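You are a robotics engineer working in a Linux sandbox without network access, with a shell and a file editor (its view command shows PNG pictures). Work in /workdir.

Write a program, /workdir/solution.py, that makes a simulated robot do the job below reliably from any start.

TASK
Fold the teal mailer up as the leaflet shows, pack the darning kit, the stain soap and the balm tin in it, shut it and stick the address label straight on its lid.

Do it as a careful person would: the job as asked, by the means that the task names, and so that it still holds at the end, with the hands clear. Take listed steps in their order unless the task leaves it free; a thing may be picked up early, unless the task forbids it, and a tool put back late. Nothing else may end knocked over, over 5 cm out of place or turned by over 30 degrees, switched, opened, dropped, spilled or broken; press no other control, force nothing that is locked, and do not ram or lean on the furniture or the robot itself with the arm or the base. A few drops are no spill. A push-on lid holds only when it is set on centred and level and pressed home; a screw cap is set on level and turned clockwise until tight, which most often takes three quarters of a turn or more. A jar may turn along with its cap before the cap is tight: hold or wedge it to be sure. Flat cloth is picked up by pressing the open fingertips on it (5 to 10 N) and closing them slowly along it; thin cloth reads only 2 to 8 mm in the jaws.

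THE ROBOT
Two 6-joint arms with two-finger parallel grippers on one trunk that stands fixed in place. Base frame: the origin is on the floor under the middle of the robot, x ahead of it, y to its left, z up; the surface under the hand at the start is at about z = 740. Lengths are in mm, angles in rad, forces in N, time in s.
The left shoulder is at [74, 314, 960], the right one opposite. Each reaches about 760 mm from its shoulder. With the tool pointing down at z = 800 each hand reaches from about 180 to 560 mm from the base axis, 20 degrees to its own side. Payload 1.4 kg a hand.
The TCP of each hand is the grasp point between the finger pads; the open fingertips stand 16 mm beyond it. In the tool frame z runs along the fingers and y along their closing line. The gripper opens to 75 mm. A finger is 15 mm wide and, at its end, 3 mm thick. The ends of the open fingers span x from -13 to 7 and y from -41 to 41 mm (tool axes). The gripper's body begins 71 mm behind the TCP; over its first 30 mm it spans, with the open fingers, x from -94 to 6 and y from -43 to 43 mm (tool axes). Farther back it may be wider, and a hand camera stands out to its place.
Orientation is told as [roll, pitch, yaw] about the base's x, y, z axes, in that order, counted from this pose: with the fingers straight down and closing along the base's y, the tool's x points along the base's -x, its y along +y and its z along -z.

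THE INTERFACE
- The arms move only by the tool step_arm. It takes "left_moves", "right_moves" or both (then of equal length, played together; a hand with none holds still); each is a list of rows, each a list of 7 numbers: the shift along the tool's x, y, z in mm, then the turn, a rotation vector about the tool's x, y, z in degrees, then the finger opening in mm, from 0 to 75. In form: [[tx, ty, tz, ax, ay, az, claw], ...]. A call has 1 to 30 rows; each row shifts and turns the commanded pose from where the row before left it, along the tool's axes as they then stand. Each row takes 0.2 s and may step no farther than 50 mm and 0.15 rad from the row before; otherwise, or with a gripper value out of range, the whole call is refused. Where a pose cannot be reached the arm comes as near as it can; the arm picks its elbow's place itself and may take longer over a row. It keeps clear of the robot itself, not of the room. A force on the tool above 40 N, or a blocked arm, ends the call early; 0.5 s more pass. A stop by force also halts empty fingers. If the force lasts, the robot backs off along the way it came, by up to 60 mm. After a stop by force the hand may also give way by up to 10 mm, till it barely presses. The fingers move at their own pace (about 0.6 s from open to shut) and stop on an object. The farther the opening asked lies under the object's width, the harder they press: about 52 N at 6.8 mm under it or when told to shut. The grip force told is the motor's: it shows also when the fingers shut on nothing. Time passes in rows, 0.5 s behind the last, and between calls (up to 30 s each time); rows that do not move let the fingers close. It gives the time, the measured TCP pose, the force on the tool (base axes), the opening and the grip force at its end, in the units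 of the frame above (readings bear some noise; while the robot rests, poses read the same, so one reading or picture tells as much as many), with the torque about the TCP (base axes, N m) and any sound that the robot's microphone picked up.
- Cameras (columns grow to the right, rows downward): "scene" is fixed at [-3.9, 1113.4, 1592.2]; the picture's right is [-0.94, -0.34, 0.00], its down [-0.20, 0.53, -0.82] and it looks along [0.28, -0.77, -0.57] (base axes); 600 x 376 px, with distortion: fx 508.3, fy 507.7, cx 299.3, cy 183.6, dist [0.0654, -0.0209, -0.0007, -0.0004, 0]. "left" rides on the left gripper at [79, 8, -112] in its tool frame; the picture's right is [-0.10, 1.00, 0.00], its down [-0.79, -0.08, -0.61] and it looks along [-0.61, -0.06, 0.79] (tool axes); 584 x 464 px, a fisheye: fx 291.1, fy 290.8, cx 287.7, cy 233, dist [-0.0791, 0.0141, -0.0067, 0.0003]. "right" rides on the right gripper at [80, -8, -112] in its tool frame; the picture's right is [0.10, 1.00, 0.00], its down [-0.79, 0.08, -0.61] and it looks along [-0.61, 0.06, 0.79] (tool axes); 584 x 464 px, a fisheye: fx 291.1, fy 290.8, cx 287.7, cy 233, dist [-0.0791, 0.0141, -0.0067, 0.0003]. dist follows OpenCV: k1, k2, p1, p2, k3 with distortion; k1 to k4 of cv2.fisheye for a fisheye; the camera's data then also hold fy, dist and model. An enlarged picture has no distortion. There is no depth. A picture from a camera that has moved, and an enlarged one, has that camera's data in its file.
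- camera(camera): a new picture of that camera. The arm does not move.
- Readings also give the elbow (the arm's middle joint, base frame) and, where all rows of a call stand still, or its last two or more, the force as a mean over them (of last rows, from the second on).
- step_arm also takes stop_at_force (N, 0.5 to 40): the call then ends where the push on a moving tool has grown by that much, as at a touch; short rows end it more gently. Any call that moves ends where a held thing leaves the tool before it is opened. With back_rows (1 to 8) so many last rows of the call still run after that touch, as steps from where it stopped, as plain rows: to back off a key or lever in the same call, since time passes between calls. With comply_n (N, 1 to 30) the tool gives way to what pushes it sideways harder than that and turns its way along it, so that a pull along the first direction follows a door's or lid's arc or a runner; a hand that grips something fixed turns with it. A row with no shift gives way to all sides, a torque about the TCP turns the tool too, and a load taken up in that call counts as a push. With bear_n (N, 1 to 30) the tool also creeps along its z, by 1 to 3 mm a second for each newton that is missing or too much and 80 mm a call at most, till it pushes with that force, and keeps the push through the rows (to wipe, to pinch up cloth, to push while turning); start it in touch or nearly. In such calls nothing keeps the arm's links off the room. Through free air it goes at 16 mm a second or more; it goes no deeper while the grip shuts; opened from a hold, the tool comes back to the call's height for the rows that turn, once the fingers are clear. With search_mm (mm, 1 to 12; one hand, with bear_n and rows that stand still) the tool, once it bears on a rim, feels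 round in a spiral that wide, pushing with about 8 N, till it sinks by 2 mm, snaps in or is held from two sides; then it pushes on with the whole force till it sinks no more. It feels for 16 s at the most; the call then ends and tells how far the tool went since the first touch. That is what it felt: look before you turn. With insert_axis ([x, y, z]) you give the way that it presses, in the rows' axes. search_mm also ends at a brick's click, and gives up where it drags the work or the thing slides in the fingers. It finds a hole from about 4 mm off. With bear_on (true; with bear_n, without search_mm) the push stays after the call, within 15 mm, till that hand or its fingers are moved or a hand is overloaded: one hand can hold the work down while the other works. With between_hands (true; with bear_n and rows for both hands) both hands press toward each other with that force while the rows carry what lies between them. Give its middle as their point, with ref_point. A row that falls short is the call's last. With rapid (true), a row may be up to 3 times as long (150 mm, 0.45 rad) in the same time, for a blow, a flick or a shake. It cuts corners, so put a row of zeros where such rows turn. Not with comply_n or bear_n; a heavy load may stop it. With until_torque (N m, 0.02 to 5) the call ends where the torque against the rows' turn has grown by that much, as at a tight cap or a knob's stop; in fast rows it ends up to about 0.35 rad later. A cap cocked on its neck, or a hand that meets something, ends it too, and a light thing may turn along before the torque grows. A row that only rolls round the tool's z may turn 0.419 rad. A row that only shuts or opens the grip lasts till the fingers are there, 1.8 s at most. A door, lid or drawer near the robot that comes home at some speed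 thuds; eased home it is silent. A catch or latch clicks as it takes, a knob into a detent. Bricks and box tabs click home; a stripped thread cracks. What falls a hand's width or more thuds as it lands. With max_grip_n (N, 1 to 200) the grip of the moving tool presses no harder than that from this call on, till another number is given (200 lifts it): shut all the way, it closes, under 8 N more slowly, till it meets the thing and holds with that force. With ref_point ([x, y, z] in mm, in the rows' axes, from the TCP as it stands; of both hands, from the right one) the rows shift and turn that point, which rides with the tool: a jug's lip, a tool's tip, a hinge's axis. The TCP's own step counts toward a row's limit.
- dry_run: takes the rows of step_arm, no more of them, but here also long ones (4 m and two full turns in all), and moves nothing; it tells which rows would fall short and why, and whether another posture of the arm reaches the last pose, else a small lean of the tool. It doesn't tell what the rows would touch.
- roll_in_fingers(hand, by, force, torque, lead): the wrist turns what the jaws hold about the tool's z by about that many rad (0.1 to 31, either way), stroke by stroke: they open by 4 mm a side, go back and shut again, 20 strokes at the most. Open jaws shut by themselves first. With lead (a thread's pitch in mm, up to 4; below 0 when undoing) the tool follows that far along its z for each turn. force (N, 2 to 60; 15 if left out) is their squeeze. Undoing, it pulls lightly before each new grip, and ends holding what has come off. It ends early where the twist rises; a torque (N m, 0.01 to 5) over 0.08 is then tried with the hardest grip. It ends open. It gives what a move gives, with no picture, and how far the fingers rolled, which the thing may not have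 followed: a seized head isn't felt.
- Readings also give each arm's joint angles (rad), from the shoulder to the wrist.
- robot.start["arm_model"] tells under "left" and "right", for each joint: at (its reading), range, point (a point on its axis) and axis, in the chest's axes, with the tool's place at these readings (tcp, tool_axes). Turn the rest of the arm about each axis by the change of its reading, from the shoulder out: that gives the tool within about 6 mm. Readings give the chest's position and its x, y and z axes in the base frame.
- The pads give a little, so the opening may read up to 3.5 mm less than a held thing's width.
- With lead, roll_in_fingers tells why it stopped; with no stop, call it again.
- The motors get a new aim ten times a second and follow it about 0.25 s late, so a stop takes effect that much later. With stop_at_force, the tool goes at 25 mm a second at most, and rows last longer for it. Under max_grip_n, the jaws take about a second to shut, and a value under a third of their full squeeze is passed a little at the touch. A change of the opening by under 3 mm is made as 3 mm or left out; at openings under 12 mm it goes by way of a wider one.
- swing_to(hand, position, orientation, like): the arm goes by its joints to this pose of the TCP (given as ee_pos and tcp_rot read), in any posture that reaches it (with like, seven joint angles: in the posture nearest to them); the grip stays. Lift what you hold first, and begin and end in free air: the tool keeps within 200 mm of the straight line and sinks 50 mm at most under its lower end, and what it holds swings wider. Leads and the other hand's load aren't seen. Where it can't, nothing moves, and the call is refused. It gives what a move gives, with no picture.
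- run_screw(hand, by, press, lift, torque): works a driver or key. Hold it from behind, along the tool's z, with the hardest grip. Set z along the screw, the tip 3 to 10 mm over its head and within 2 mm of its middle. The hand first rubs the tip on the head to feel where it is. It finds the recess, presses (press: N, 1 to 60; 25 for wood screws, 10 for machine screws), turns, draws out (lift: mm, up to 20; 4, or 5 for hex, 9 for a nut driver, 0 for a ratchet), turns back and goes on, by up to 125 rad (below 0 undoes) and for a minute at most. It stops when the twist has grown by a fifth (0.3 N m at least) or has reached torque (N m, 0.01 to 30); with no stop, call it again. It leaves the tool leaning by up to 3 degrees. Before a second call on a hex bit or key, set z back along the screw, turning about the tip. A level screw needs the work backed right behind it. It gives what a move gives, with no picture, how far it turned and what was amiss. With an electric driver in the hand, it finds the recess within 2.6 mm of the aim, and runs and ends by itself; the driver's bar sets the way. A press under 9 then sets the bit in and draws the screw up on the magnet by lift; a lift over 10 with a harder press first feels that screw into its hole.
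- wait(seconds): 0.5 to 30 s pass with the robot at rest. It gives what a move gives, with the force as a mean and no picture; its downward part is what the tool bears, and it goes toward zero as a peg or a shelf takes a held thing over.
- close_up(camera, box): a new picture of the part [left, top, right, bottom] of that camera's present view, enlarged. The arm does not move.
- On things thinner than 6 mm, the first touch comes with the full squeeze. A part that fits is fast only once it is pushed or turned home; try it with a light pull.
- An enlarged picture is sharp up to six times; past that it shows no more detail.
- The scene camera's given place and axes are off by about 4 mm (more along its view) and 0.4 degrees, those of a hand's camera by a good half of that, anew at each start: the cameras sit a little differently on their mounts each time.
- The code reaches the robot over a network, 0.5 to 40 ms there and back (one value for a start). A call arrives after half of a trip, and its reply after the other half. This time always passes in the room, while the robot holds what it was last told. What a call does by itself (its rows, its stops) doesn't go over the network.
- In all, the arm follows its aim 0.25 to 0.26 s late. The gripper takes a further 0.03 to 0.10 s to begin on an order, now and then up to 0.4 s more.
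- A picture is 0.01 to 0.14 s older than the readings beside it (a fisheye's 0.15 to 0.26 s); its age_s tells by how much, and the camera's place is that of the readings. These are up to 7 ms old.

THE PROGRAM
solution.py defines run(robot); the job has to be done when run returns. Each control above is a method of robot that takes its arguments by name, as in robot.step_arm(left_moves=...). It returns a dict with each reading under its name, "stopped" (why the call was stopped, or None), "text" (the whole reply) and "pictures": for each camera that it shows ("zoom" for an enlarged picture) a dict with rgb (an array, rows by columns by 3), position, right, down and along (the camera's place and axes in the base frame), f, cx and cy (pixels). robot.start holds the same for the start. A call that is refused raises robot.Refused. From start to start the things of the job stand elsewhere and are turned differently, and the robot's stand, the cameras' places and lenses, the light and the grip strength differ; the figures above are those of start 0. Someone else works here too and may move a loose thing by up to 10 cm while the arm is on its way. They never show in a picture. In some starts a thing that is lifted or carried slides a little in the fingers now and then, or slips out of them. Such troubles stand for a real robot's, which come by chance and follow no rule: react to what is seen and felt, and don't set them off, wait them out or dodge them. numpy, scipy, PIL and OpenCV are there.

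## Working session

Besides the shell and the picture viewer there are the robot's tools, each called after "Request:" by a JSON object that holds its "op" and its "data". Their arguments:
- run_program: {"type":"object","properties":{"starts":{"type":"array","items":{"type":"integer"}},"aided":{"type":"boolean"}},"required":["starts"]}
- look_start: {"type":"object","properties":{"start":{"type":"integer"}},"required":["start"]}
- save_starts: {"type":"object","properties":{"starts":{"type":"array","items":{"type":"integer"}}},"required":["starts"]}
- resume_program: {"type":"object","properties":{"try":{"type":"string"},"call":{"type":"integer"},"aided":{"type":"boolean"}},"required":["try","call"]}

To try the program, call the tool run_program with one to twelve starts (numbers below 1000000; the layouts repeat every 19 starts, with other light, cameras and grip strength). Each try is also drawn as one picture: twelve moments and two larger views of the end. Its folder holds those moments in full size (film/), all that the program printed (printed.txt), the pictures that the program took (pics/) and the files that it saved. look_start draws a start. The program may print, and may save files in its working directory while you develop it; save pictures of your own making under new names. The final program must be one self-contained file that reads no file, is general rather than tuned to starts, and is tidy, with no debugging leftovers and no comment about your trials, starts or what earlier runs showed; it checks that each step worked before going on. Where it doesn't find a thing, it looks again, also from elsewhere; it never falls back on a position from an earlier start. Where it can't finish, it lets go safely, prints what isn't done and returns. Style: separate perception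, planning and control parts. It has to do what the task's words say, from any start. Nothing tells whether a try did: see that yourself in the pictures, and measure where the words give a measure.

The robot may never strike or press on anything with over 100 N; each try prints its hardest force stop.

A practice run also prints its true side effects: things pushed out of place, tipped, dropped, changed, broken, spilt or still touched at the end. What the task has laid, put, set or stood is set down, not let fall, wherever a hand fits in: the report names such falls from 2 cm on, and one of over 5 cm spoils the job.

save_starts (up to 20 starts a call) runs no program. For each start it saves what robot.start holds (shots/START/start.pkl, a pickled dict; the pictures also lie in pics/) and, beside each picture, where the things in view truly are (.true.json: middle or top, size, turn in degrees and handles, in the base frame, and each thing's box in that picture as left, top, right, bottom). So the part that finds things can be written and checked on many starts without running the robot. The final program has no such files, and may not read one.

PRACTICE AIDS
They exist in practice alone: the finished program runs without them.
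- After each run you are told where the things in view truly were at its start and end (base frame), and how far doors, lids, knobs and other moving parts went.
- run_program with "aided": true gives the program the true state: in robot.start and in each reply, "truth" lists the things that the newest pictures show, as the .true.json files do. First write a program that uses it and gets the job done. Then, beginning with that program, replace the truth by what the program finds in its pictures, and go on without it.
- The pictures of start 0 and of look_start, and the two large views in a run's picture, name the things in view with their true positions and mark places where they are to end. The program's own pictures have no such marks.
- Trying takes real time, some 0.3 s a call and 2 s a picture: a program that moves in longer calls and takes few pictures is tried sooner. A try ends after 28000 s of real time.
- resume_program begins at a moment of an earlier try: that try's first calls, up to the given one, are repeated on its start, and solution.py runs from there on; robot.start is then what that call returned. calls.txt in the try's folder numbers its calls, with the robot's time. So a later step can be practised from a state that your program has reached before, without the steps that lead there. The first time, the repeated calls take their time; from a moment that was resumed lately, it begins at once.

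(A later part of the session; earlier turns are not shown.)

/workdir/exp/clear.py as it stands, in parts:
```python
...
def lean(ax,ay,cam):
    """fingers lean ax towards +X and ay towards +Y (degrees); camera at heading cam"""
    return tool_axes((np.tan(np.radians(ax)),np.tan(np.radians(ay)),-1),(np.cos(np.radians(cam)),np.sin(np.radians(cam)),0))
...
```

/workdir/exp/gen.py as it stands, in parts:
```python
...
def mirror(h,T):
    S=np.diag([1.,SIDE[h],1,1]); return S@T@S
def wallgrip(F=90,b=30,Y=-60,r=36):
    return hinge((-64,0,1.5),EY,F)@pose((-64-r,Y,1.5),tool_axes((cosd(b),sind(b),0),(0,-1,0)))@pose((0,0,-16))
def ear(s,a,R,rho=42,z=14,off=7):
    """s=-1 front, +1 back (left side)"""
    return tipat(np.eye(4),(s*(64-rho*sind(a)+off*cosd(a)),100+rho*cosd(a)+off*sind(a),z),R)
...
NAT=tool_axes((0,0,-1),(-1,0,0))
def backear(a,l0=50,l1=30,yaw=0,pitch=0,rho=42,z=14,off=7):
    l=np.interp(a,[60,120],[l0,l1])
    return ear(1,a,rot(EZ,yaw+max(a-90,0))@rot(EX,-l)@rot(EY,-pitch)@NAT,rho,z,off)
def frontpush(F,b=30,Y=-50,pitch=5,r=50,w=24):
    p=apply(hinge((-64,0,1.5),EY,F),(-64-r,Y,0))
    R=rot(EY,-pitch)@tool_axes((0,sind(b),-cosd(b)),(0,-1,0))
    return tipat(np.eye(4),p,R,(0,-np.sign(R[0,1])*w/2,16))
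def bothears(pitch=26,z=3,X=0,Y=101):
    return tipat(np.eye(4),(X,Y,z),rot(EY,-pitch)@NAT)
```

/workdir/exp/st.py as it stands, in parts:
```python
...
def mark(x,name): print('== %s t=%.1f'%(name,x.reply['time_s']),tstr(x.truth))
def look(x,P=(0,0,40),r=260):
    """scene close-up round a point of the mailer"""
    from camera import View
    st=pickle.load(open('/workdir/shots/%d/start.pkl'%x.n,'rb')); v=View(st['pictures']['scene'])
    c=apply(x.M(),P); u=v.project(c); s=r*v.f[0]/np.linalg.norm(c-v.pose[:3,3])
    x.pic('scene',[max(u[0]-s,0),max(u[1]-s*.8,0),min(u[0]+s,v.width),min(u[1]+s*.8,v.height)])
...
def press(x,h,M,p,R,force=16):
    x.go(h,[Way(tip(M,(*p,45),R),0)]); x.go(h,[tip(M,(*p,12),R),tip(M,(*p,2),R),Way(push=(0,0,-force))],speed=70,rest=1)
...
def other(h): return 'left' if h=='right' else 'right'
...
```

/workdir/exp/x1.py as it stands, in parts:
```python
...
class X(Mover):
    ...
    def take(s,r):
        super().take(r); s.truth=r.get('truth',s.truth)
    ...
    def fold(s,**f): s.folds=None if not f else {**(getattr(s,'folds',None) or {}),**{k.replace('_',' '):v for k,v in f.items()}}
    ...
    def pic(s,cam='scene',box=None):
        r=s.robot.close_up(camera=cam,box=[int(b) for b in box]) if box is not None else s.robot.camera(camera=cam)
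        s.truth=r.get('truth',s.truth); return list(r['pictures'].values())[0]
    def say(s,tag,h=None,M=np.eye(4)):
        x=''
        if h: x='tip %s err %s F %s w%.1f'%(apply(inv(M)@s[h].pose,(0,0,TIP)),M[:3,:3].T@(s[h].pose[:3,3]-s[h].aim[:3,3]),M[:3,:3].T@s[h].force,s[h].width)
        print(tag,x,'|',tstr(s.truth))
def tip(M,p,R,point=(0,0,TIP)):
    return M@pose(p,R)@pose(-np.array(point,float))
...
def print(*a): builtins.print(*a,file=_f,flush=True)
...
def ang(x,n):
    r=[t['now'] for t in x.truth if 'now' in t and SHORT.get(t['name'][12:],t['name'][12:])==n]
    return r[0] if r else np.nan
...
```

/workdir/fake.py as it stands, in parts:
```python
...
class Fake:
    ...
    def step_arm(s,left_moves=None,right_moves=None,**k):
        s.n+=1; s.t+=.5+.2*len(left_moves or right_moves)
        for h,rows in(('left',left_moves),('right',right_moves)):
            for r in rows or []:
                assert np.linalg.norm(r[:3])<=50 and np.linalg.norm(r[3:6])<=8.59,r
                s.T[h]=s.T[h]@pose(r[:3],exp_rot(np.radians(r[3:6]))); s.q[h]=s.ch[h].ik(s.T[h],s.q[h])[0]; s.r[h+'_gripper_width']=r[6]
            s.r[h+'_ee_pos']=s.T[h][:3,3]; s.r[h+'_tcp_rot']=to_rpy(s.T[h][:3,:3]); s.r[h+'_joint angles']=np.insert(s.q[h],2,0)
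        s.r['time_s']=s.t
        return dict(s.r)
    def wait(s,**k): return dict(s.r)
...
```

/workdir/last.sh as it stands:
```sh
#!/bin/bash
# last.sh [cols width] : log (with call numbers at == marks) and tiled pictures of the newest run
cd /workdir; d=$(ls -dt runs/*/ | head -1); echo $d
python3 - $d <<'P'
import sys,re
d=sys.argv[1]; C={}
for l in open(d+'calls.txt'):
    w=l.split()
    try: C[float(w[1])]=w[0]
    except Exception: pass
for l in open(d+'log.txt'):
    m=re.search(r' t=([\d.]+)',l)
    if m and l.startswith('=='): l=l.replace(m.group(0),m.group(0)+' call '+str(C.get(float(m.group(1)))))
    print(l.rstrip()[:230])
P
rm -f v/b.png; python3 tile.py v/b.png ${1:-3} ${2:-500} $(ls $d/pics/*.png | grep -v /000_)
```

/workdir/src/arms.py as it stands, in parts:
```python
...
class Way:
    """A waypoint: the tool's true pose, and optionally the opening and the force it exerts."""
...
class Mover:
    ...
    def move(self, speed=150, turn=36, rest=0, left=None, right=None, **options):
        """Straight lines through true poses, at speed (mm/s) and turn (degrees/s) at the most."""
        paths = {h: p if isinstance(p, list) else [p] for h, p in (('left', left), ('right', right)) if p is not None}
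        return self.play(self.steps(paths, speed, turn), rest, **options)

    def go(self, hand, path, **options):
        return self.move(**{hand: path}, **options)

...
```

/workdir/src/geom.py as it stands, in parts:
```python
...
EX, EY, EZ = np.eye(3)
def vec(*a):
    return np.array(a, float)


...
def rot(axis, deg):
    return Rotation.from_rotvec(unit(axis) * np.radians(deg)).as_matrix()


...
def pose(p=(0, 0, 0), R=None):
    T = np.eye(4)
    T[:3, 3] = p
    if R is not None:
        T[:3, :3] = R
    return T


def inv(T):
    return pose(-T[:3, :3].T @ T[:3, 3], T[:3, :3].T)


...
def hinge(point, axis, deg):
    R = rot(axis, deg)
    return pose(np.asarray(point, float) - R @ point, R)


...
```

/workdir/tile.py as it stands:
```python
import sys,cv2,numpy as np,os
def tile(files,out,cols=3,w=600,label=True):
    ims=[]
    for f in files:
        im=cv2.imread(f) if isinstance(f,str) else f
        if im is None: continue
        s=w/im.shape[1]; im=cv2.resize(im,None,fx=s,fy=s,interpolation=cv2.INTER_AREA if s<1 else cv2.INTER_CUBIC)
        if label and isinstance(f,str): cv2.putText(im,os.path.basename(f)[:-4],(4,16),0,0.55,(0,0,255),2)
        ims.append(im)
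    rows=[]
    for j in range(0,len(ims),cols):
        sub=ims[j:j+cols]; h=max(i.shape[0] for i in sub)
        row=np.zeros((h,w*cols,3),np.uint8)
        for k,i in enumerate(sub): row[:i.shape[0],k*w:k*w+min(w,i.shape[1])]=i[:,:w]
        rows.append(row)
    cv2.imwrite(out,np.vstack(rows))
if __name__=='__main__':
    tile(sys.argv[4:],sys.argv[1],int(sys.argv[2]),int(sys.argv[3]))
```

```bash
cd /workdir && cat >> exp/st.py <<'E'

from gen import backear,frontpush,bothears,NAT
RPRESS=lean(18,-27,190)
def s_over(x,G=pose((415,45,740),rot(EZ,4))):
    M=x.M(); F=85 if FAKE else ang(x,'F')
    x.go('left',[Way(push=(0,0,0)),tip(M,(10,90,80),lean(10,-12,90)),tip(M,(0,260,170),lean(10,-12,120))])
    g=inv(M@hinge((-64,0,1.5),EY,F))@x['right'].aim; x.goal=G
    x.go('right',[Way(G@hinge((-64,0,1.5),EY,88)@g,push=(0,0,-2))],speed=60,turn=20,rest=2); x.say('hold','right',G)
    look(x,(0,0,40),200); M=x.M(); x.fold(back=70,front=88)
    x.go('left',[tip(M,(0,140,130),RPRESS),tip(M,(10,50,70),RPRESS)]); press(x,'left',M,(18,32),RPRESS,26); x.say('press','left',M); x.fold(); M=x.M()
    def w(F,**k): return Way(M@frontpush(F,28,-48,15,**k),24)
    x.go('right',[Way(opening=24,push=(0,0,0)),w(88,r=40),w(100),w(120),w(140),w(152)],speed=70,rest=2); x.say('front','right',M)
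    x.take(x.robot.wait(seconds=15)); x.say('held','right',M)
    x.go('right',[w(a) for a in (120,100,80)]+[w(76,r=110)],speed=100,rest=2); look(x,(0,0,40),200); mark(x,'front done')
def s_ears2(x,h='right',end=165,F=78):
    M=x.M()
    for name in ('front','back'):
        if name=='front':
            def e(a,**k): return M@mirror(h,ear(-1,a,lean(10,-40,160),**k))
            A0=[e(-45,rho=90,z=90),e(-45,rho=75,z=30),e(-45,rho=54)]
        else:
            def e(a,**k): return M@mirror(h,backear(a,52,22,0,15,**k))
            A0=[e(30,rho=120,z=60),e(-18,rho=100,z=25),e(-32,rho=52)]
        x.fold(back=68,front=F)
        x.go(h,[Way(A0[0],0)]+A0[1:],rest=1); x.say(name,h,M); x.fold()
        for A in ((-10,20,50,75,100),(125,145,end)):
            x.go(h,[e(a) for a in A],speed=70,rest=2); x.say('%s %d'%(name,A[-1]),h,M)
        look(x,(0,0,40),200); x.take(x.robot.wait(seconds=15)); x.say('held',h,M)
        x.go(h,[e(135),e(110),e(85),e(70,off=15),e(70,rho=60,off=70,z=70)],speed=100,rest=2); mark(x,name+' ear')
    look(x,(0,0,40),200)
E
cat > solution.py <<'E'
import sys; sys.path.insert(0,'/workdir/exp')
from st import *
def run(robot):
    x=X(robot)
    if FAKE:
        x.goal=pose((435,10,740),rot(EZ,35)); x.move(left=Way(tip(x.goal,(22,70,3),lean(10,-12,90)),0),right=Way(x.goal@wallgrip(85),0))
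    x.pic('scene',[200,150,400,330])
    s_over(x); s_ears2(x)
E
python3 fake.py
```

```text
[('s_over', 116)] {'right finger/front': -2.0}
[('s_over', 116)] {'right finger/front': -2.0}
[('s_over', 116)] {'right finger/front': -2.0}
[('s_ears2', 131)] {'right finger/right front ear': -2.0}
[('s_ears2', 133)] {'arms body-cam': -5.0}
[('s_ears2', 135)] {'arms body-cam': 11.0}
ok 22 calls 47 s
```

```bash
cd /workdir && sed -i 's/yaw+max(a-90,0))/yaw+.6*max(a-90,0))/' exp/gen.py && sed -i 's/(18,32),RPRESS,26/(18,38),RPRESS,26/; s/backear(a,52,22,0,15/backear(a,52,28,0,15/' exp/st.py && python3 fake.py
```

```text
[('s_over', 116)] {'right finger/front': -2.0}
[('s_over', 116)] {'right finger/front': -2.0}
[('s_over', 116)] {'right finger/front': -2.0}
[('s_ears2', 131)] {'right finger/right front ear': -2.0}
ok 22 calls 45 s
```

Request:
{"op": "resume_program", "data": {"try": "031_start9", "call": 36, "aided": true}}

```text
start 9: the program ran to its end; ended at 195 s after 24 calls; force stops 0; side effects: care parcel is still touched; picture: runs/036_start9/film.png
truly, at the start (base frame, mm): teal mailer middle [436.0, 37.0, 741.0], turned -104.0 degrees; darning kit middle [434.0, 381.0, 748.0], turned -53.0 degrees; teal mailer inside top [440.0, 36.0, 743.0], turned -104.0 degrees; stain soap middle [655.0, 276.0, 748.0], turned -172.0 degrees; balm tin middle [629.0, 367.0, 748.0], turned 85.0 degrees; address label middle [432.0, -355.0, 815.0], turned -90.0 degrees; teal mailer left front ear middle [373.0, 185.0, 741.0], turned to -0.0 degrees (shut 90.0, open 0.0); label feeder middle [470.0, -354.0, 777.0], turned -90.0 degrees; teal mailer left wall top middle [478.0, 207.0, 741.0], turned to 0.0 degrees (shut 90.0, open 0.0);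 teal mailer left inner wall middle [486.0, 243.0, 741.0], turned to 0.0 degrees (shut 90.0, open 0.0); teal mailer left outer wall middle [469.0, 171.0, 741.0], turned to 0.0 degrees (shut 90.0, open 0.0); teal mailer front wall middle [341.0, 60.0, 741.0], turned to 0.0 degrees (shut 90.0, open 0.0); teal mailer right inner wall middle [385.0, -168.0, 741.0], turned to 0.0 degrees (shut 90.0, open 0.0); teal mailer left back ear middle [560.0, 139.0, 741.0], turned to 0.0 degrees (shut 90.0, open 0.0); teal mailer right wall top middle [394.0, -133.0, 741.0], turned to 0.0 degrees (shut 90.0, open 0.0); teal mailer right front ear middle [311.0, -65.0, 741.0], turned to -0.0 degrees (shut 90.0, open 0.0)
truly, at the end (base frame, mm): teal mailer middle [416.0, 45.0, 741.0], turned -88.0 degrees; darning kit middle [434.0, 381.0, 748.0], turned -53.0 degrees; teal mailer inside top [420.0, 45.0, 743.0], turned -88.0 degrees; stain soap middle [655.0, 276.0, 748.0], turned -172.0 degrees; balm tin middle [629.0, 367.0, 748.0], turned 85.0 degrees; address label middle [432.0, -355.0, 815.0], turned -90.0 degrees; teal mailer right inner wall middle [423.0, -167.0, 742.0], turned to 0.5 degrees (shut 90.0, open 0.0); teal mailer right wall top middle [422.0, -130.0, 742.0], turned to 0.6 degrees (shut 90.0, open 0.0); teal mailer back wall middle [495.0, 48.0, 772.0], turned to 63.5 degrees (shut 90.0, open 0.0); teal mailer left outer wall middle [411.0, 182.0, 742.0], turned to 0.0 degrees (shut 90.0, open 0.0); teal mailer right outer wall middle [420.0, -92.0, 742.0], turned to 0.0 degrees (shut 90.0, open 0.0); teal mailer right back ear middle [472.0, -58.0, 783.0], turned to 80.8 degrees (shut 90.0, open 0.0); teal mailer left back ear middle [490.0, 176.0, 771.0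], turned to 0.2 degrees (shut 90.0, open 0.0); teal mailer front wall middle [332.0, 42.0, 769.0], turned to 53.3 degrees (shut 90.0, open 0.0); teal mailer left front ear middle [328.0, 171.0, 768.0], turned to 1.2 degrees (shut 90.0, open 0.0); teal mailer left wall top middle [410.0, 220.0, 742.0], turned to 0.3 degrees (shut 90.0, open 0.0)
truly, parts that move: teal mailer left front ear turns from 90 (shut) to 0 (open) degrees: -0 at the start, -0 to 1.2 on the way, 1.2 at the end; teal mailer left wall top turns from 90 (shut) to 0 (open) degrees: 0 at the start, 0 to 0.4 on the way, 0.3 at the end; teal mailer left inner wall turns from 90 (shut) to 0 (open) degrees: 0 at the start, 0 to 0 on the way, -0 at the end; teal mailer left outer wall turns from 90 (shut) to 0 (open) degrees: 0 at the start, 0 to 0.4 on the way, 0 at the end; teal mailer front wall turns from 90 (shut) to 0 (open) degrees: 0 at the start, 0 to 109.2 on the way, 53.3 at the end; teal mailer right inner wall turns from 90 (shut) to 0 (open) degrees: 0 at the start, 0 to 0.6 on the way, 0.5 at the end; teal mailer left back ear turns from 90 (shut) to 0 (open) degrees: 0 at the start, 0 to 0.3 on the way, 0.2 at the end; teal mailer right wall top turns from 90 (shut) to 0 (open) degrees: 0 at the start, 0 to 0.8 on the way, 0.6 at the end
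```

```bash
cd /workdir && ./last.sh 3 500
```

```text
runs/036_start9/
hold tip [-68.  -35.6  45.2] err [21.9  1.9  6.3] F [3.  0.3 3.7] w2.6 | [415.0, 45.0, 741.0] 2 t0 B=67.5 F=88.6 L=-0.8 lfe=1.2 rbe=-1.2 rfe=1.1 ri=0.5 rt=0.6
press tip [10.4 44.6 -3.4] err [-7.3  6.2 -5.1] F [-1.4  1.2 26.8] w0.0 | [415.0, 45.0, 741.0] 2 t0 B=67.5 F=88.7 L=-0.7 lbe=0.3 lfe=1.2 lt=0.3 lw=4.7 rfe=1.1 rt=0.6
front tip [-42.  -42.6  27.6] err [-31.3   5.1  -1.6] F [-8.8 -1.9  5.5] w24.6 | [415.0, 45.0, 741.0] 2 t0 B=67.5 F=108.2 L=-0.7 lbe=0.3 lfe=1.2 lt=0.3 rbe=-1.2 rfe=1.1 rt=0.6
held tip [-41.5 -42.8  27.7] err [-30.9   4.9  -1.6] F [-7.2 -1.   5. ] w24.6 | [415.0, 45.0, 741.0] 2 t0 B=67.5 F=109.2 L=-0.7 lfe=1.2 lt=0.3 rbe=-1.2 rfe=1.1 rt=0.6
== front done t=140.2 call 47 [416.0, 45.0, 741.0] 2 t0 B=67.6 F=63.8 L=-0.7 lfe=1.2 lt=0.3 lw=4.7 rfe=1.1
front tip [-111.  -135.8   17.3] err [-3.8 -2.6  3.3] F [-3.  -2.7  3.6] w0.0 | [416.0, 45.0, 741.0] 2 t0 B=67.6 F=64.1 L=-0.7 lfe=1.2 lt=0.3 rfe=5.5 ri=0.5 rt=0.6
front 100 tip [ -25.6 -102.6   13.3] err [-4.  -3.  -0.6] F [-2.3 -1.9  1.6] w0.0 | [416.0, 45.0, 741.0] 2 t0 B=67.6 F=70.1 lfe=1.2 lt=0.3 rbe=-1.2 rfe=86.4 ri=0.5 rt=0.6
front 165 tip [-40.5 -66.4  10.5] err [ 5.6 -5.  -3.4] F [ 3.6 -0.7 -2. ] w0.0 | [416.0, 45.0, 741.0] 2 t0 B=67.6 F=54.2 lfe=1.2 lt=0.3 rbe=-1.2 rfe=144.8 ri=0.5 rt=0.6
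held tip [-41.2 -66.3  10.2] err [ 4.9 -4.9 -3.7] F [ 2.2 -0.8 -1.2] w0.0 | [416.0, 45.0, 741.0] 2 t0 B=67.6 F=53.4 lfe=1.2 lt=0.3 rbe=-1.2 rfe=145.6 ri=0.5 rt=0.6
== front ear t=167.8 call 53 [416.0, 45.0, 741.0] 2 t0 B=67.6 F=53.3 lfe=1.2 lt=0.3 rbe=-1.2 rfe=86.9 ri=0.5 rt=0.6
back tip [ 100.  -139.9   16.9] err [2.5 0.4 2.8] F [ 0.3 -0.6  1.5] w0.0 | [416.0, 45.0, 741.0] 2 t0 B=67.6 F=53.3 lfe=1.2 lt=0.3 rbe=-0.7 ri=0.5 rt=0.6
back 100 tip [  25.  -103.3   10.8] err [ 3.4 -3.6 -3.2] F [ 0.7 -0.8 -1.3] w0.0 | [416.0, 45.0, 741.0] 2 t0 B=72.2 F=53.3 lfe=1.2 lt=0.3 rbe=84.8 rfe=86.9 ri=0.5 rt=0.6
back 165 tip [ 37.6 -68.1   8.8] err [-8.4 -6.6 -5. ] F [-3.1 -2.5  0.6] w0.0 | [416.0, 45.0, 741.0] 2 t0 B=63.7 F=53.3 lfe=1.2 lt=0.3 rbe=135.3 rfe=86.9 rt=0.6
held tip [ 37.8 -68.    8.7] err [-8.2 -6.4 -5. ] F [-1.6 -1.9  0.1] w0.0 | [416.0, 45.0, 741.0] 2 t0 B=63.6 F=53.3 lfe=1.2 lt=0.3 rbe=135.8 rfe=86.9 rt=0.6
== back ear t=195.4 call 60 [416.0, 45.0, 741.0] 2 t0 B=63.5 F=53.3 lfe=1.2 lt=0.3 rbe=80.8 rfe=86.9 ri=0.5 rt=0.6
```

View /workdir/v/b.png

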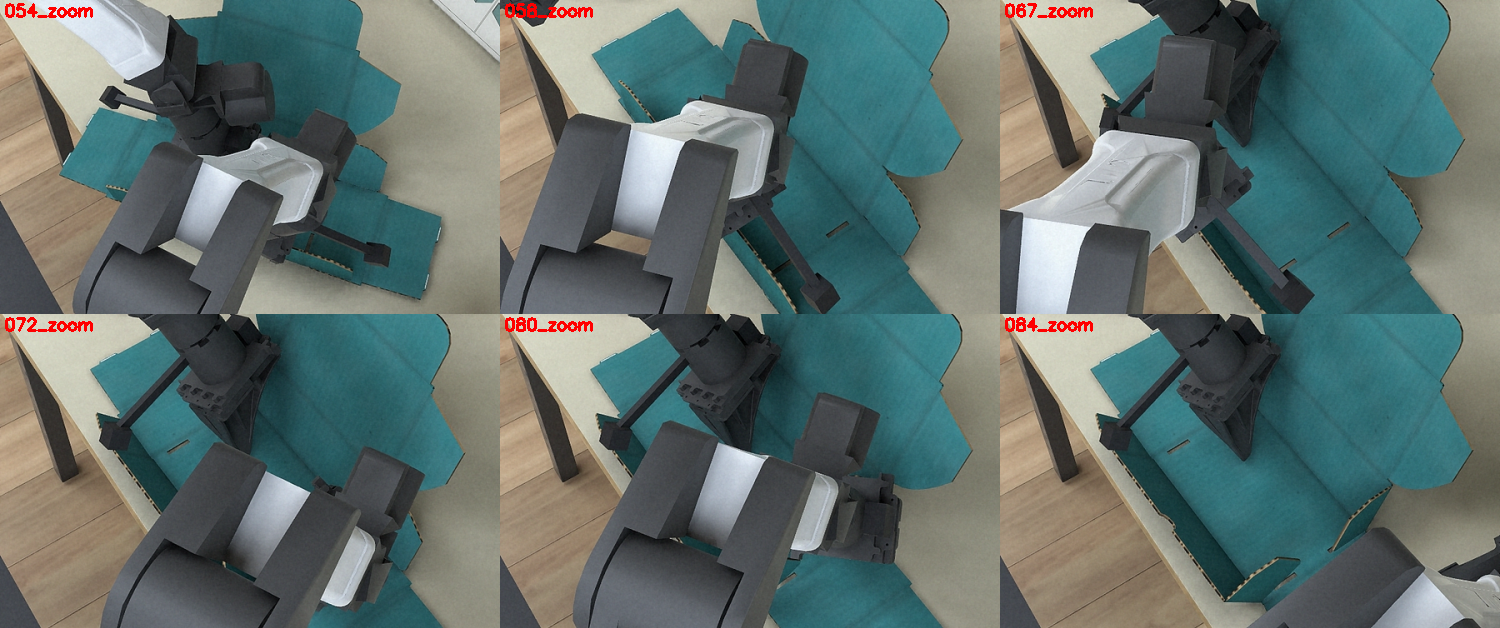

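```bash
cd /workdir
cat >> exp/st.py <<'E'
def sweep(x,h,name,M,end=170,hold=15):
    if name=='front':
        def e(a,**k): return M@mirror(h,ear(-1,a,lean(10,-40,160),**k))
        A0=[e(-45,rho=90,z=90),e(-45,rho=75,z=30),e(-45,rho=54)]
    else:
        def e(a,**k): return M@mirror(h,backear(a,52,28,0,15,**k))
        A0=[e(30,rho=120,z=60),e(-18,rho=100,z=25),e(-32,rho=52)]
    x.go(h,[Way(A0[0],0)]+A0[1:],rest=1); x.fold()
    x.go(h,[e(a) for a in (-10,20,50,75,100,125,145,end)],speed=70,rest=2); x.say(name+' ear',h,M)
    x.take(x.robot.wait(seconds=hold))
    x.go(h,[e(135),e(110),e(85),e(70,off=15),e(70,rho=60,off=70,z=70)],speed=100,rest=2); look(x,(0,0,40),200); mark(x,name+' ear')
def s_both(x,grip=12):
    M=x.M(); h='left'; x.fold(back=70,front=90)
    x.go(h,[Way(M@bothears(28,110,-25,125),60),M@bothears(28,60,-10,108),M@bothears(28,7,2,106)],rest=1); x.say('straddle',h,M); x.fold()
    x.go(h,Way(M@bothears(28,7,2,101),0),rest=6,max_grip_n=grip); x.say('pinch',h,M); print('grip',x.reply['left_grasp_force'])
    x.go(h,Way(push=(0,0,-15)),rest=2); x.say('down',h,M); look(x,(0,60,40),160); mark(x,'both')
    A=x['right'].aim; x.go('right',[Way(push=(0,0,0)),Way(opening=40),A@pose((0,0,-70)),M@pose((-30,-150,0))@inv(M)@A@pose((0,0,-70))],rest=2); x.say('free',h,M); mark(x,'let go')
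def s_pull(x,h='right'):
    M=x.M(); x.fold(back=70,front=90); sweep(x,h,'back',M); M=x.M(); B=70 if FAKE else ang(x,'B')
    def g(B,out=0,Y=102): return M@hinge((64,0,1.5),EY,90-B)@mirror(h,bothears(42,22,28,Y))@pose((0,0,-out))
    x.go(h,[Way(g(B,70,115),60),g(B,0,106)],rest=1); x.go(h,Way(g(B),0),rest=2); x.say('ear pinched',h,M)
    x.go(h,[g(80),g(92)],rest=2,speed=50); x.say('pull',h,M)
    for f in (8,16):
        x.go(h,Way(push=M[:3,:3]@vec(-.45,0,-.9)*f),rest=2); x.say('pull %d'%f,h,M)
    x.go(other(h),Way(),rest=4,max_grip_n=200); x.say('squeeze',other(h),M); look(x,(0,0,40),200)
    x.go(h,[Way(push=(0,0,0)),Way(opening=50),g(90,80,115)],rest=2); mark(x,'pulled')
E
cat > solution.py <<'E'
import sys; sys.path.insert(0,'/workdir/exp')
from st import *
def run(robot):
    x=X(robot)
    if FAKE:
        x.goal=pose((398,-1,740),rot(EZ,-10)); x.move(left=Way(tip(x.goal,(0,240,120),lean(5,-50,90)),0),right=Way(x.goal@wallgrip(90,Y=-35),0))
    x.pic('scene',[200,150,400,330])
    s_both(x); s_pull(x)
E
sed -i "s/s.r\['time_s'\]=s.t/s.r['time_s']=s.t/" fake.py; python3 fake.py
```

```text
[('s_both', 150)] {'right finger/front': -2.0}
ok 19 calls 43 s
```

```bash
cd /workdir && cat solution.py && cat exp/st.py && python3 fake.py | tail -20
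```

```text
import sys; sys.path.insert(0,'/workdir/exp')
from st import *
def run(robot):
    x=X(robot)
    if FAKE:
        x.goal=pose((398,-1,740),rot(EZ,-10)); x.move(left=Way(tip(x.goal,(0,240,120),lean(5,-50,90)),0),right=Way(x.goal@wallgrip(90,Y=-35),0))
    x.pic('scene',[200,150,400,330])
    s_both(x); s_pull(x)
from x1 import *
def mark(x,name): print('== %s t=%.1f'%(name,x.reply['time_s']),tstr(x.truth))
def look(x,P=(0,0,40),r=260):
    """scene close-up round a point of the mailer"""
    from camera import View
    st=pickle.load(open('/workdir/shots/%d/start.pkl'%x.n,'rb')); v=View(st['pictures']['scene'])
    c=apply(x.M(),P); u=v.project(c); s=r*v.f[0]/np.linalg.norm(c-v.pose[:3,3])
    x.pic('scene',[max(u[0]-s,0),max(u[1]-s*.8,0),min(u[0]+s,v.width),min(u[1]+s*.8,v.height)])
def slot(M,phi,opening=35,h=0):
    L=M@hinge((64,0,1.5),EY,-phi)
    b=np.interp(phi,[0,30,90,130],[-12,-12,28,33]); e=np.interp(phi,[0,70,100,130],[32,10,0,-15])
    R=rot(EZ,-b)@rot(EX,e-90)@tool_axes((0,0,-1),(-1,0,0))@rot(EZ,-max(phi-100,0)*.9)
    return Way(L@pose((np.interp(phi,[10,60],[197,194]),np.interp(phi,[10,20],[115,76]),-1.5-np.interp(phi,[10,20],[32,14])*np.tan(np.radians(max(e,0)))+h),R)@pose((0,-opening/2,-16)),opening)
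def press(x,h,M,p,R,force=16):
    x.go(h,[Way(tip(M,(*p,45),R),0)]); x.go(h,[tip(M,(*p,12),R),tip(M,(*p,2),R),Way(push=(0,0,-force))],speed=70,rest=1)
def unpress(x,h,d=(0,0,50)):
    x.go(h,[Way(push=(0,0,0)),shifted(x[h].aim,d)])
def scoop2(x,M,say,depth=16,t0=12,lift=19,rdepth=14):
    """left wing, right hand blocks the right wing"""
    E=M@pose((197,150,0)); R0=tool_axes((0,0,-1),(-1,0,0)); P=(-6,37.5,16)
    def w(Y,z,t,tw=0,yaw=10): return at(E,'left',(6,Y,z),rot(EZ,-yaw)@rot(EX,-t)@rot(EY,-tw)@R0,P)
    def b(Y,z): return tip(M,(203,-150-Y,z),rot(EX,5)@rot(EY,-22)@R0,(7,3,16))
    x.move(left=Way(w(18,35,t0),75),right=Way(b(18,35),0),rest=1); x.move(left=w(13,8,t0),right=b(13,8))
    x.move(left=w(13,-5,t0),right=b(13,-5),speed=50)
    x.move(left=w(-depth,-3,t0),right=b(-rdepth,-3),speed=50); say('in')
    x.go('left',w(-depth,lift,t0),speed=50); say('lift')
    x.go('left',w(-depth,lift,t0,32),speed=50); say('twist')
    x.go('left',w(-depth,lift,56,32),speed=50); say('tilt')
    x.go('left',w(-32,lift-7,58,10,-12),speed=50); say('slide')
    x.go('right',[b(13,5),b(13,40)])

def s_wing(x,G=pose((350,10,740),rot(EZ,12))):
    drag(x,G); x.pic('scene',[290,170,400,260]); M=x.M()
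    scoop2(x,M,lambda t:None); mark(x,'scooped')
def s_press(x):
    x.pic('scene',[200,150,400,330]); M=x.M()
    press(x,'right',M,(-12,-60),tool_axes((.8,.4,-1),(0,-1,0)),18); mark(x,'wing')

def lidgrip(M,B,phi,opening=0,out=0,b=33):
    L=M@hinge((64,0,1.5),EY,-B)@hinge((132.5,0,1.5),EY,B-phi)
    return Way(L@pose((194,76,0),rot(EZ,-b)@rot(EX,-90)@tool_axes((0,0,-1),(-1,0,0)))@pose((0,0,-16-out)),opening)
G0=pose((420,10,740),rot(EZ,27))
def s_back(x,G=pose((435,15,740),rot(EZ,-8))):
    M=x.M()
    x.go('left',[slot(M,p) for p in (10,20,35,50,65,80,95)]+[lidgrip(M,95,102,30),lidgrip(M,102,110,0)],rest=3); x.say('grip','left',M); x.clear('grip',M,back=102,lid=8)
    unpress(x,'right',(-20,-60,25)); x.go('right',shifted(x['right'].aim,(0,-130,40)))
    x.goal=G; x.go('left',[lidgrip(G,112,120),lidgrip(G,126,135),lidgrip(G,141,150),Way(push=(0,0,-3))],speed=60,turn=20,rest=2); x.say('over','left',G)
    x.clear('over',G,back=140,lid=9); look(x,(0,0,60)); x.take(x.robot.wait(seconds=30)); x.say('held','left',G)
    x.go('left',[Way(push=(0,0,0)),lidgrip(G,120,125),lidgrip(G,100,102)],rest=2); x.say('up','left',G); mark(x,'back done')
from clear import lean
def fgrip(M,F,r=32,e=0,opening=None,out=0,b=30,Y=-60):
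    W=M@hinge((-64,0,1.5),EY,F)
    return Way(W@pose((-64-r,Y,1.5),rot(EY,e)@tool_axes((cosd(b),sind(b),0),(0,-1,0)))@pose((0,0,-16-out)),opening)
def s_front(x,G=pose((400,10,740),rot(EZ,33))):
    x.goal=G; Mt=G@hinge((64,0,0),EY,32)
    x.go('left',[lidgrip(G,98,100),lidgrip(G,78,78)]+[lidgrip(G@hinge((64,0,0),EY,t),72,72) for t in (12,22,32)],rest=2,speed=80,turn=20); x.say('tipped','left',G)
    x.go('right',[fgrip(Mt,0,32,18,75,70),fgrip(Mt,0,32,18)],rest=1); x.say('round','right',G); look(x,(0,0,60))
    x.go('right',fgrip(Mt,0,32,18,0),rest=2); x.say('pinch','right',G)
    x.go('left',[lidgrip(Mt,72,72,50),lidgrip(Mt,72,72,50,out=90)],rest=1); mark(x,'handed')
def s_front2(x,G=pose((400,10,740),rot(EZ,33))):
    x.go('right',[fgrip(G@hinge((64,0,0),EY,t),F) for t,F in ((20,40),(8,65),(0,85))]+[Way(push=(0,0,-4))],rest=2,turn=25); x.say('down','right',G)
    look(x,(0,0,60)); M=x.M(); RP=lean(10,-12,90); x.fold(back=75,front=85)
    x.go('left',[Way(tip(M,(120,260,170),RP),0),tip(M,(10,230,170),RP),tip(M,(10,90,80),RP)])
    press(x,'left',M,(22,70),RP,18); x.say('press','left',M); mark(x,'front 85'); x.fold()
    def w(F,r=50): return Way(fgrip(M,F,r,85-F).T@pose((0,side*15,0)),30)
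    side=np.sign(fgrip(M,90).T[:3,1]@M[:3,0])
    x.go('right',[Way(push=(0,0,0)),w(85,32),w(90),w(110),w(130),w(145)],speed=70,rest=2); x.say('front','right',M)
    x.go('right',Way(push=M[:3,:3]@vec(3,0,-4)),rest=2); x.say('front','right',M); look(x,(0,0,60))
    x.take(x.robot.wait(seconds=30)); x.say('held','right',M)
    x.go('right',[Way(push=(0,0,0))]+[w(a) for a in (120,100,82)]+[w(82,100)],speed=100,rest=2); mark(x,'front done'); look(x,(0,0,60))

from gen import wallgrip,ear,flap,roll,mirror
def s_hold(x,G=pose((395,0,740),rot(EZ,-5))):
    M=x.M(); F=85 if FAKE else ang(x,'F')
    x.go('left',[Way(push=(0,0,0)),tip(M,(10,90,80),lean(10,-12,90)),tip(M,(0,300,170),lean(10,-12,90))])
    g=inv(M@hinge((-64,0,1.5),EY,F))@x['right'].aim; x.goal=G
    x.go('right',[Way(G@hinge((-64,0,1.5),EY,91)@g,push=(0,0,-2)),Way(push=(0,0,-12))],speed=60,turn=20,rest=2); x.say('hold','right',G)
    look(x,(0,80,40),200); mark(x,'held')
def s_ears(x,h='left',end=150):
    M=x.M(); x.fold(back=70,front=90)
    for s,R,name in ((-1,lean(10,-35,150),'front'),(1,lean(5,-50,90),'back')):
        def e(a,**k): return M@mirror(h,ear(s,a,R,**k))
        x.go(h,[Way(e(-30,rho=110,z=70),0),e(-38,rho=75,z=25),e(-45,rho=52)],rest=1); x.say(name,h,M); x.fold()
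        for A in ((-10,20,50),(75,100),(125,end)):
            x.go(h,[e(a) for a in A],speed=70,rest=2); x.say('%s %d'%(name,A[-1]),h,M)
        look(x,(0,80,40),200); x.take(x.robot.wait(seconds=15)); x.say('held',h,M)
        x.go(h,[e(120),e(90),e(65),e(65,rho=60,off=40,z=60),e(60,rho=60,off=130,z=120)],speed=100,rest=2); mark(x,name+' ear')
    look(x,(0,80,40),200)
def s_scoop(x,h='left',X0=-10):
    M=x.M(); E=M@pose((X0-6,side(h)*243,0))
    scoop(x,h,E,lambda t:x.say(t,h,M)); mark(x,'flap scooped')
def s_roll(x,h='left',X0=-10):
    M=x.M()
    def r(o,i,t,w,rr=40,tw=10): return Way(M@mirror(h,roll(o,i,t,w,X0,rr,tw)),w)
    for P in ([r(20,0,55,75),r(45,0,40,60)],[r(70,0,28,50),r(90,0,15,40)],[r(92,30,20,40),r(92,60,22,40)],[r(92,90,20,30,45)],[r(92,120,10,0,45)],[r(92,150,-3,0,45)],[r(90,185,-8,0,45)]):
        x.go(h,P,speed=70,rest=2); x.say('roll',h,M); print('   ',x.reply['text'].split('sound')[-1][:80] if 'sound' in x.reply['text'] else '')
        look(x,(0,80,60),160)
    mark(x,'rolled')
def other(h): return 'left' if h=='right' else 'right'
def s_present(x,h='left',X0=-10,tilt=9,pivot=159):
    M=x.M(); o=other(h); A=x[o].aim; s=side(h)
    def u(Y,z): return Way(M@mirror(h,tip(np.eye(4),(X0,Y,z),rot(EZ,15)@rot(EX,-55)@rot(EY,-10)@tool_axes((0,0,-1),(-1,0,0)),(0,37.5,16))),75)
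    x.go(h,[u(290,50),u(265,14)])
    x.go(o,[Way(push=(0,0,0)),M@hinge((0,-s*pivot,0),EX,s*tilt)@inv(M)@A],rest=2,turn=15); x.say('rolled',o,M); look(x,(0,120,40),200); print('height',cz(x,h[0]+'i'))
    x.go(h,u(200,12),rest=1,speed=80); x.say('under',h,M)
    x.go(o,[A,Way(push=(0,0,-14))],rest=1,turn=15); x.say('back',o,M); mark(x,'presented')

from gen import backear,frontpush,bothears,NAT
RPRESS=lean(18,-27,190)
def s_over(x,G=pose((415,45,740),rot(EZ,4))):
    M=x.M(); F=85 if FAKE else ang(x,'F')
    x.go('left',[Way(push=(0,0,0)),tip(M,(10,90,80),lean(10,-12,90)),tip(M,(0,260,170),lean(10,-12,120))])
    g=inv(M@hinge((-64,0,1.5),EY,F))@x['right'].aim; x.goal=G
    x.go('right',[Way(G@hinge((-64,0,1.5),EY,88)@g,push=(0,0,-2))],speed=60,turn=20,rest=2); x.say('hold','right',G)
    look(x,(0,0,40),200); M=x.M(); x.fold(back=70,front=88)
    x.go('left',[tip(M,(0,140,130),RPRESS),tip(M,(10,50,70),RPRESS)]); press(x,'left',M,(18,38),RPRESS,26); x.say('press','left',M); x.fold(); M=x.M()
    def w(F,**k): return Way(M@frontpush(F,28,-48,15,**k),24)
    x.go('right',[Way(opening=24,push=(0,0,0)),w(88,r=40),w(100),w(120),w(140),w(152)],speed=70,rest=2); x.say('front','right',M)
    x.take(x.robot.wait(seconds=15)); x.say('held','right',M)
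    x.go('right',[w(a) for a in (120,100,80)]+[w(76,r=110)],speed=100,rest=2); look(x,(0,0,40),200); mark(x,'front done')
def s_ears2(x,h='right',end=165,F=78):
    M=x.M()
    for name in ('front','back'):
        if name=='front':
            def e(a,**k): return M@mirror(h,ear(-1,a,lean(10,-40,160),**k))
            A0=[e(-45,rho=90,z=90),e(-45,rho=75,z=30),e(-45,rho=54)]
        else:
            def e(a,**k): return M@mirror(h,backear(a,52,28,0,15,**k))
            A0=[e(30,rho=120,z=60),e(-18,rho=100,z=25),e(-32,rho=52)]
        x.fold(back=68,front=F)
        x.go(h,[Way(A0[0],0)]+A0[1:],rest=1); x.say(name,h,M); x.fold()
        for A in ((-10,20,50,75,100),(125,145,end)):
            x.go(h,[e(a) for a in A],speed=70,rest=2); x.say('%s %d'%(name,A[-1]),h,M)
        look(x,(0,0,40),200); x.take(x.robot.wait(seconds=15)); x.say('held',h,M)
        x.go(h,[e(135),e(110),e(85),e(70,off=15),e(70,rho=60,off=70,z=70)],speed=100,rest=2); mark(x,name+' ear')
    look(x,(0,0,40),200)
def sweep(x,h,name,M,end=170,hold=15):
    if name=='front':
        def e(a,**k): return M@mirror(h,ear(-1,a,lean(10,-40,160),**k))
        A0=[e(-45,rho=90,z=90),e(-45,rho=75,z=30),e(-45,rho=54)]
    else:
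        def e(a,**k): return M@mirror(h,backear(a,52,28,0,15,**k))
        A0=[e(30,rho=120,z=60),e(-18,rho=100,z=25),e(-32,rho=52)]
    x.go(h,[Way(A0[0],0)]+A0[1:],rest=1); x.fold()
    x.go(h,[e(a) for a in (-10,20,50,75,100,125,145,end)],speed=70,rest=2); x.say(name+' ear',h,M)
    x.take(x.robot.wait(seconds=hold))
    x.go(h,[e(135),e(110),e(85),e(70,off=15),e(70,rho=60,off=70,z=70)],speed=100,rest=2); look(x,(0,0,40),200); mark(x,name+' ear')
def s_both(x,grip=12):
    M=x.M(); h='left'; x.fold(back=70,front=90)
    x.go(h,[Way(M@bothears(28,110,-25,125),60),M@bothears(28,60,-10,108),M@bothears(28,7,2,106)],rest=1); x.say('straddle',h,M); x.fold()
    x.go(h,Way(M@bothears(28,7,2,101),0),rest=6,max_grip_n=grip); x.say('pinch',h,M); print('grip',x.reply['left_grasp_force'])
    x.go(h,Way(push=(0,0,-15)),rest=2); x.say('down',h,M); look(x,(0,60,40),160); mark(x,'both')
    A=x['right'].aim; x.go('right',[Way(push=(0,0,0)),Way(opening=40),A@pose((0,0,-70)),M@pose((-30,-150,0))@inv(M)@A@pose((0,0,-70))],rest=2); x.say('free',h,M); mark(x,'let go')
def s_pull(x,h='right'):
    M=x.M(); x.fold(back=70,front=90); sweep(x,h,'back',M); M=x.M(); B=70 if FAKE else ang(x,'B')
    def g(B,out=0,Y=102): return M@hinge((64,0,1.5),EY,90-B)@mirror(h,bothears(42,22,28,Y))@pose((0,0,-out))
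    x.go(h,[Way(g(B,70,115),60),g(B,0,106)],rest=1); x.go(h,Way(g(B),0),rest=2); x.say('ear pinched',h,M)
    x.go(h,[g(80),g(92)],rest=2,speed=50); x.say('pull',h,M)
    for f in (8,16):
        x.go(h,Way(push=M[:3,:3]@vec(-.45,0,-.9)*f),rest=2); x.say('pull %d'%f,h,M)
    x.go(other(h),Way(),rest=4,max_grip_n=200); x.say('squeeze',other(h),M); look(x,(0,0,40),200)
    x.go(h,[Way(push=(0,0,0)),Way(opening=50),g(90,80,115)],rest=2); mark(x,'pulled')
[('s_both', 150)] {'right finger/front': -2.0}
ok 19 calls 43 s
```

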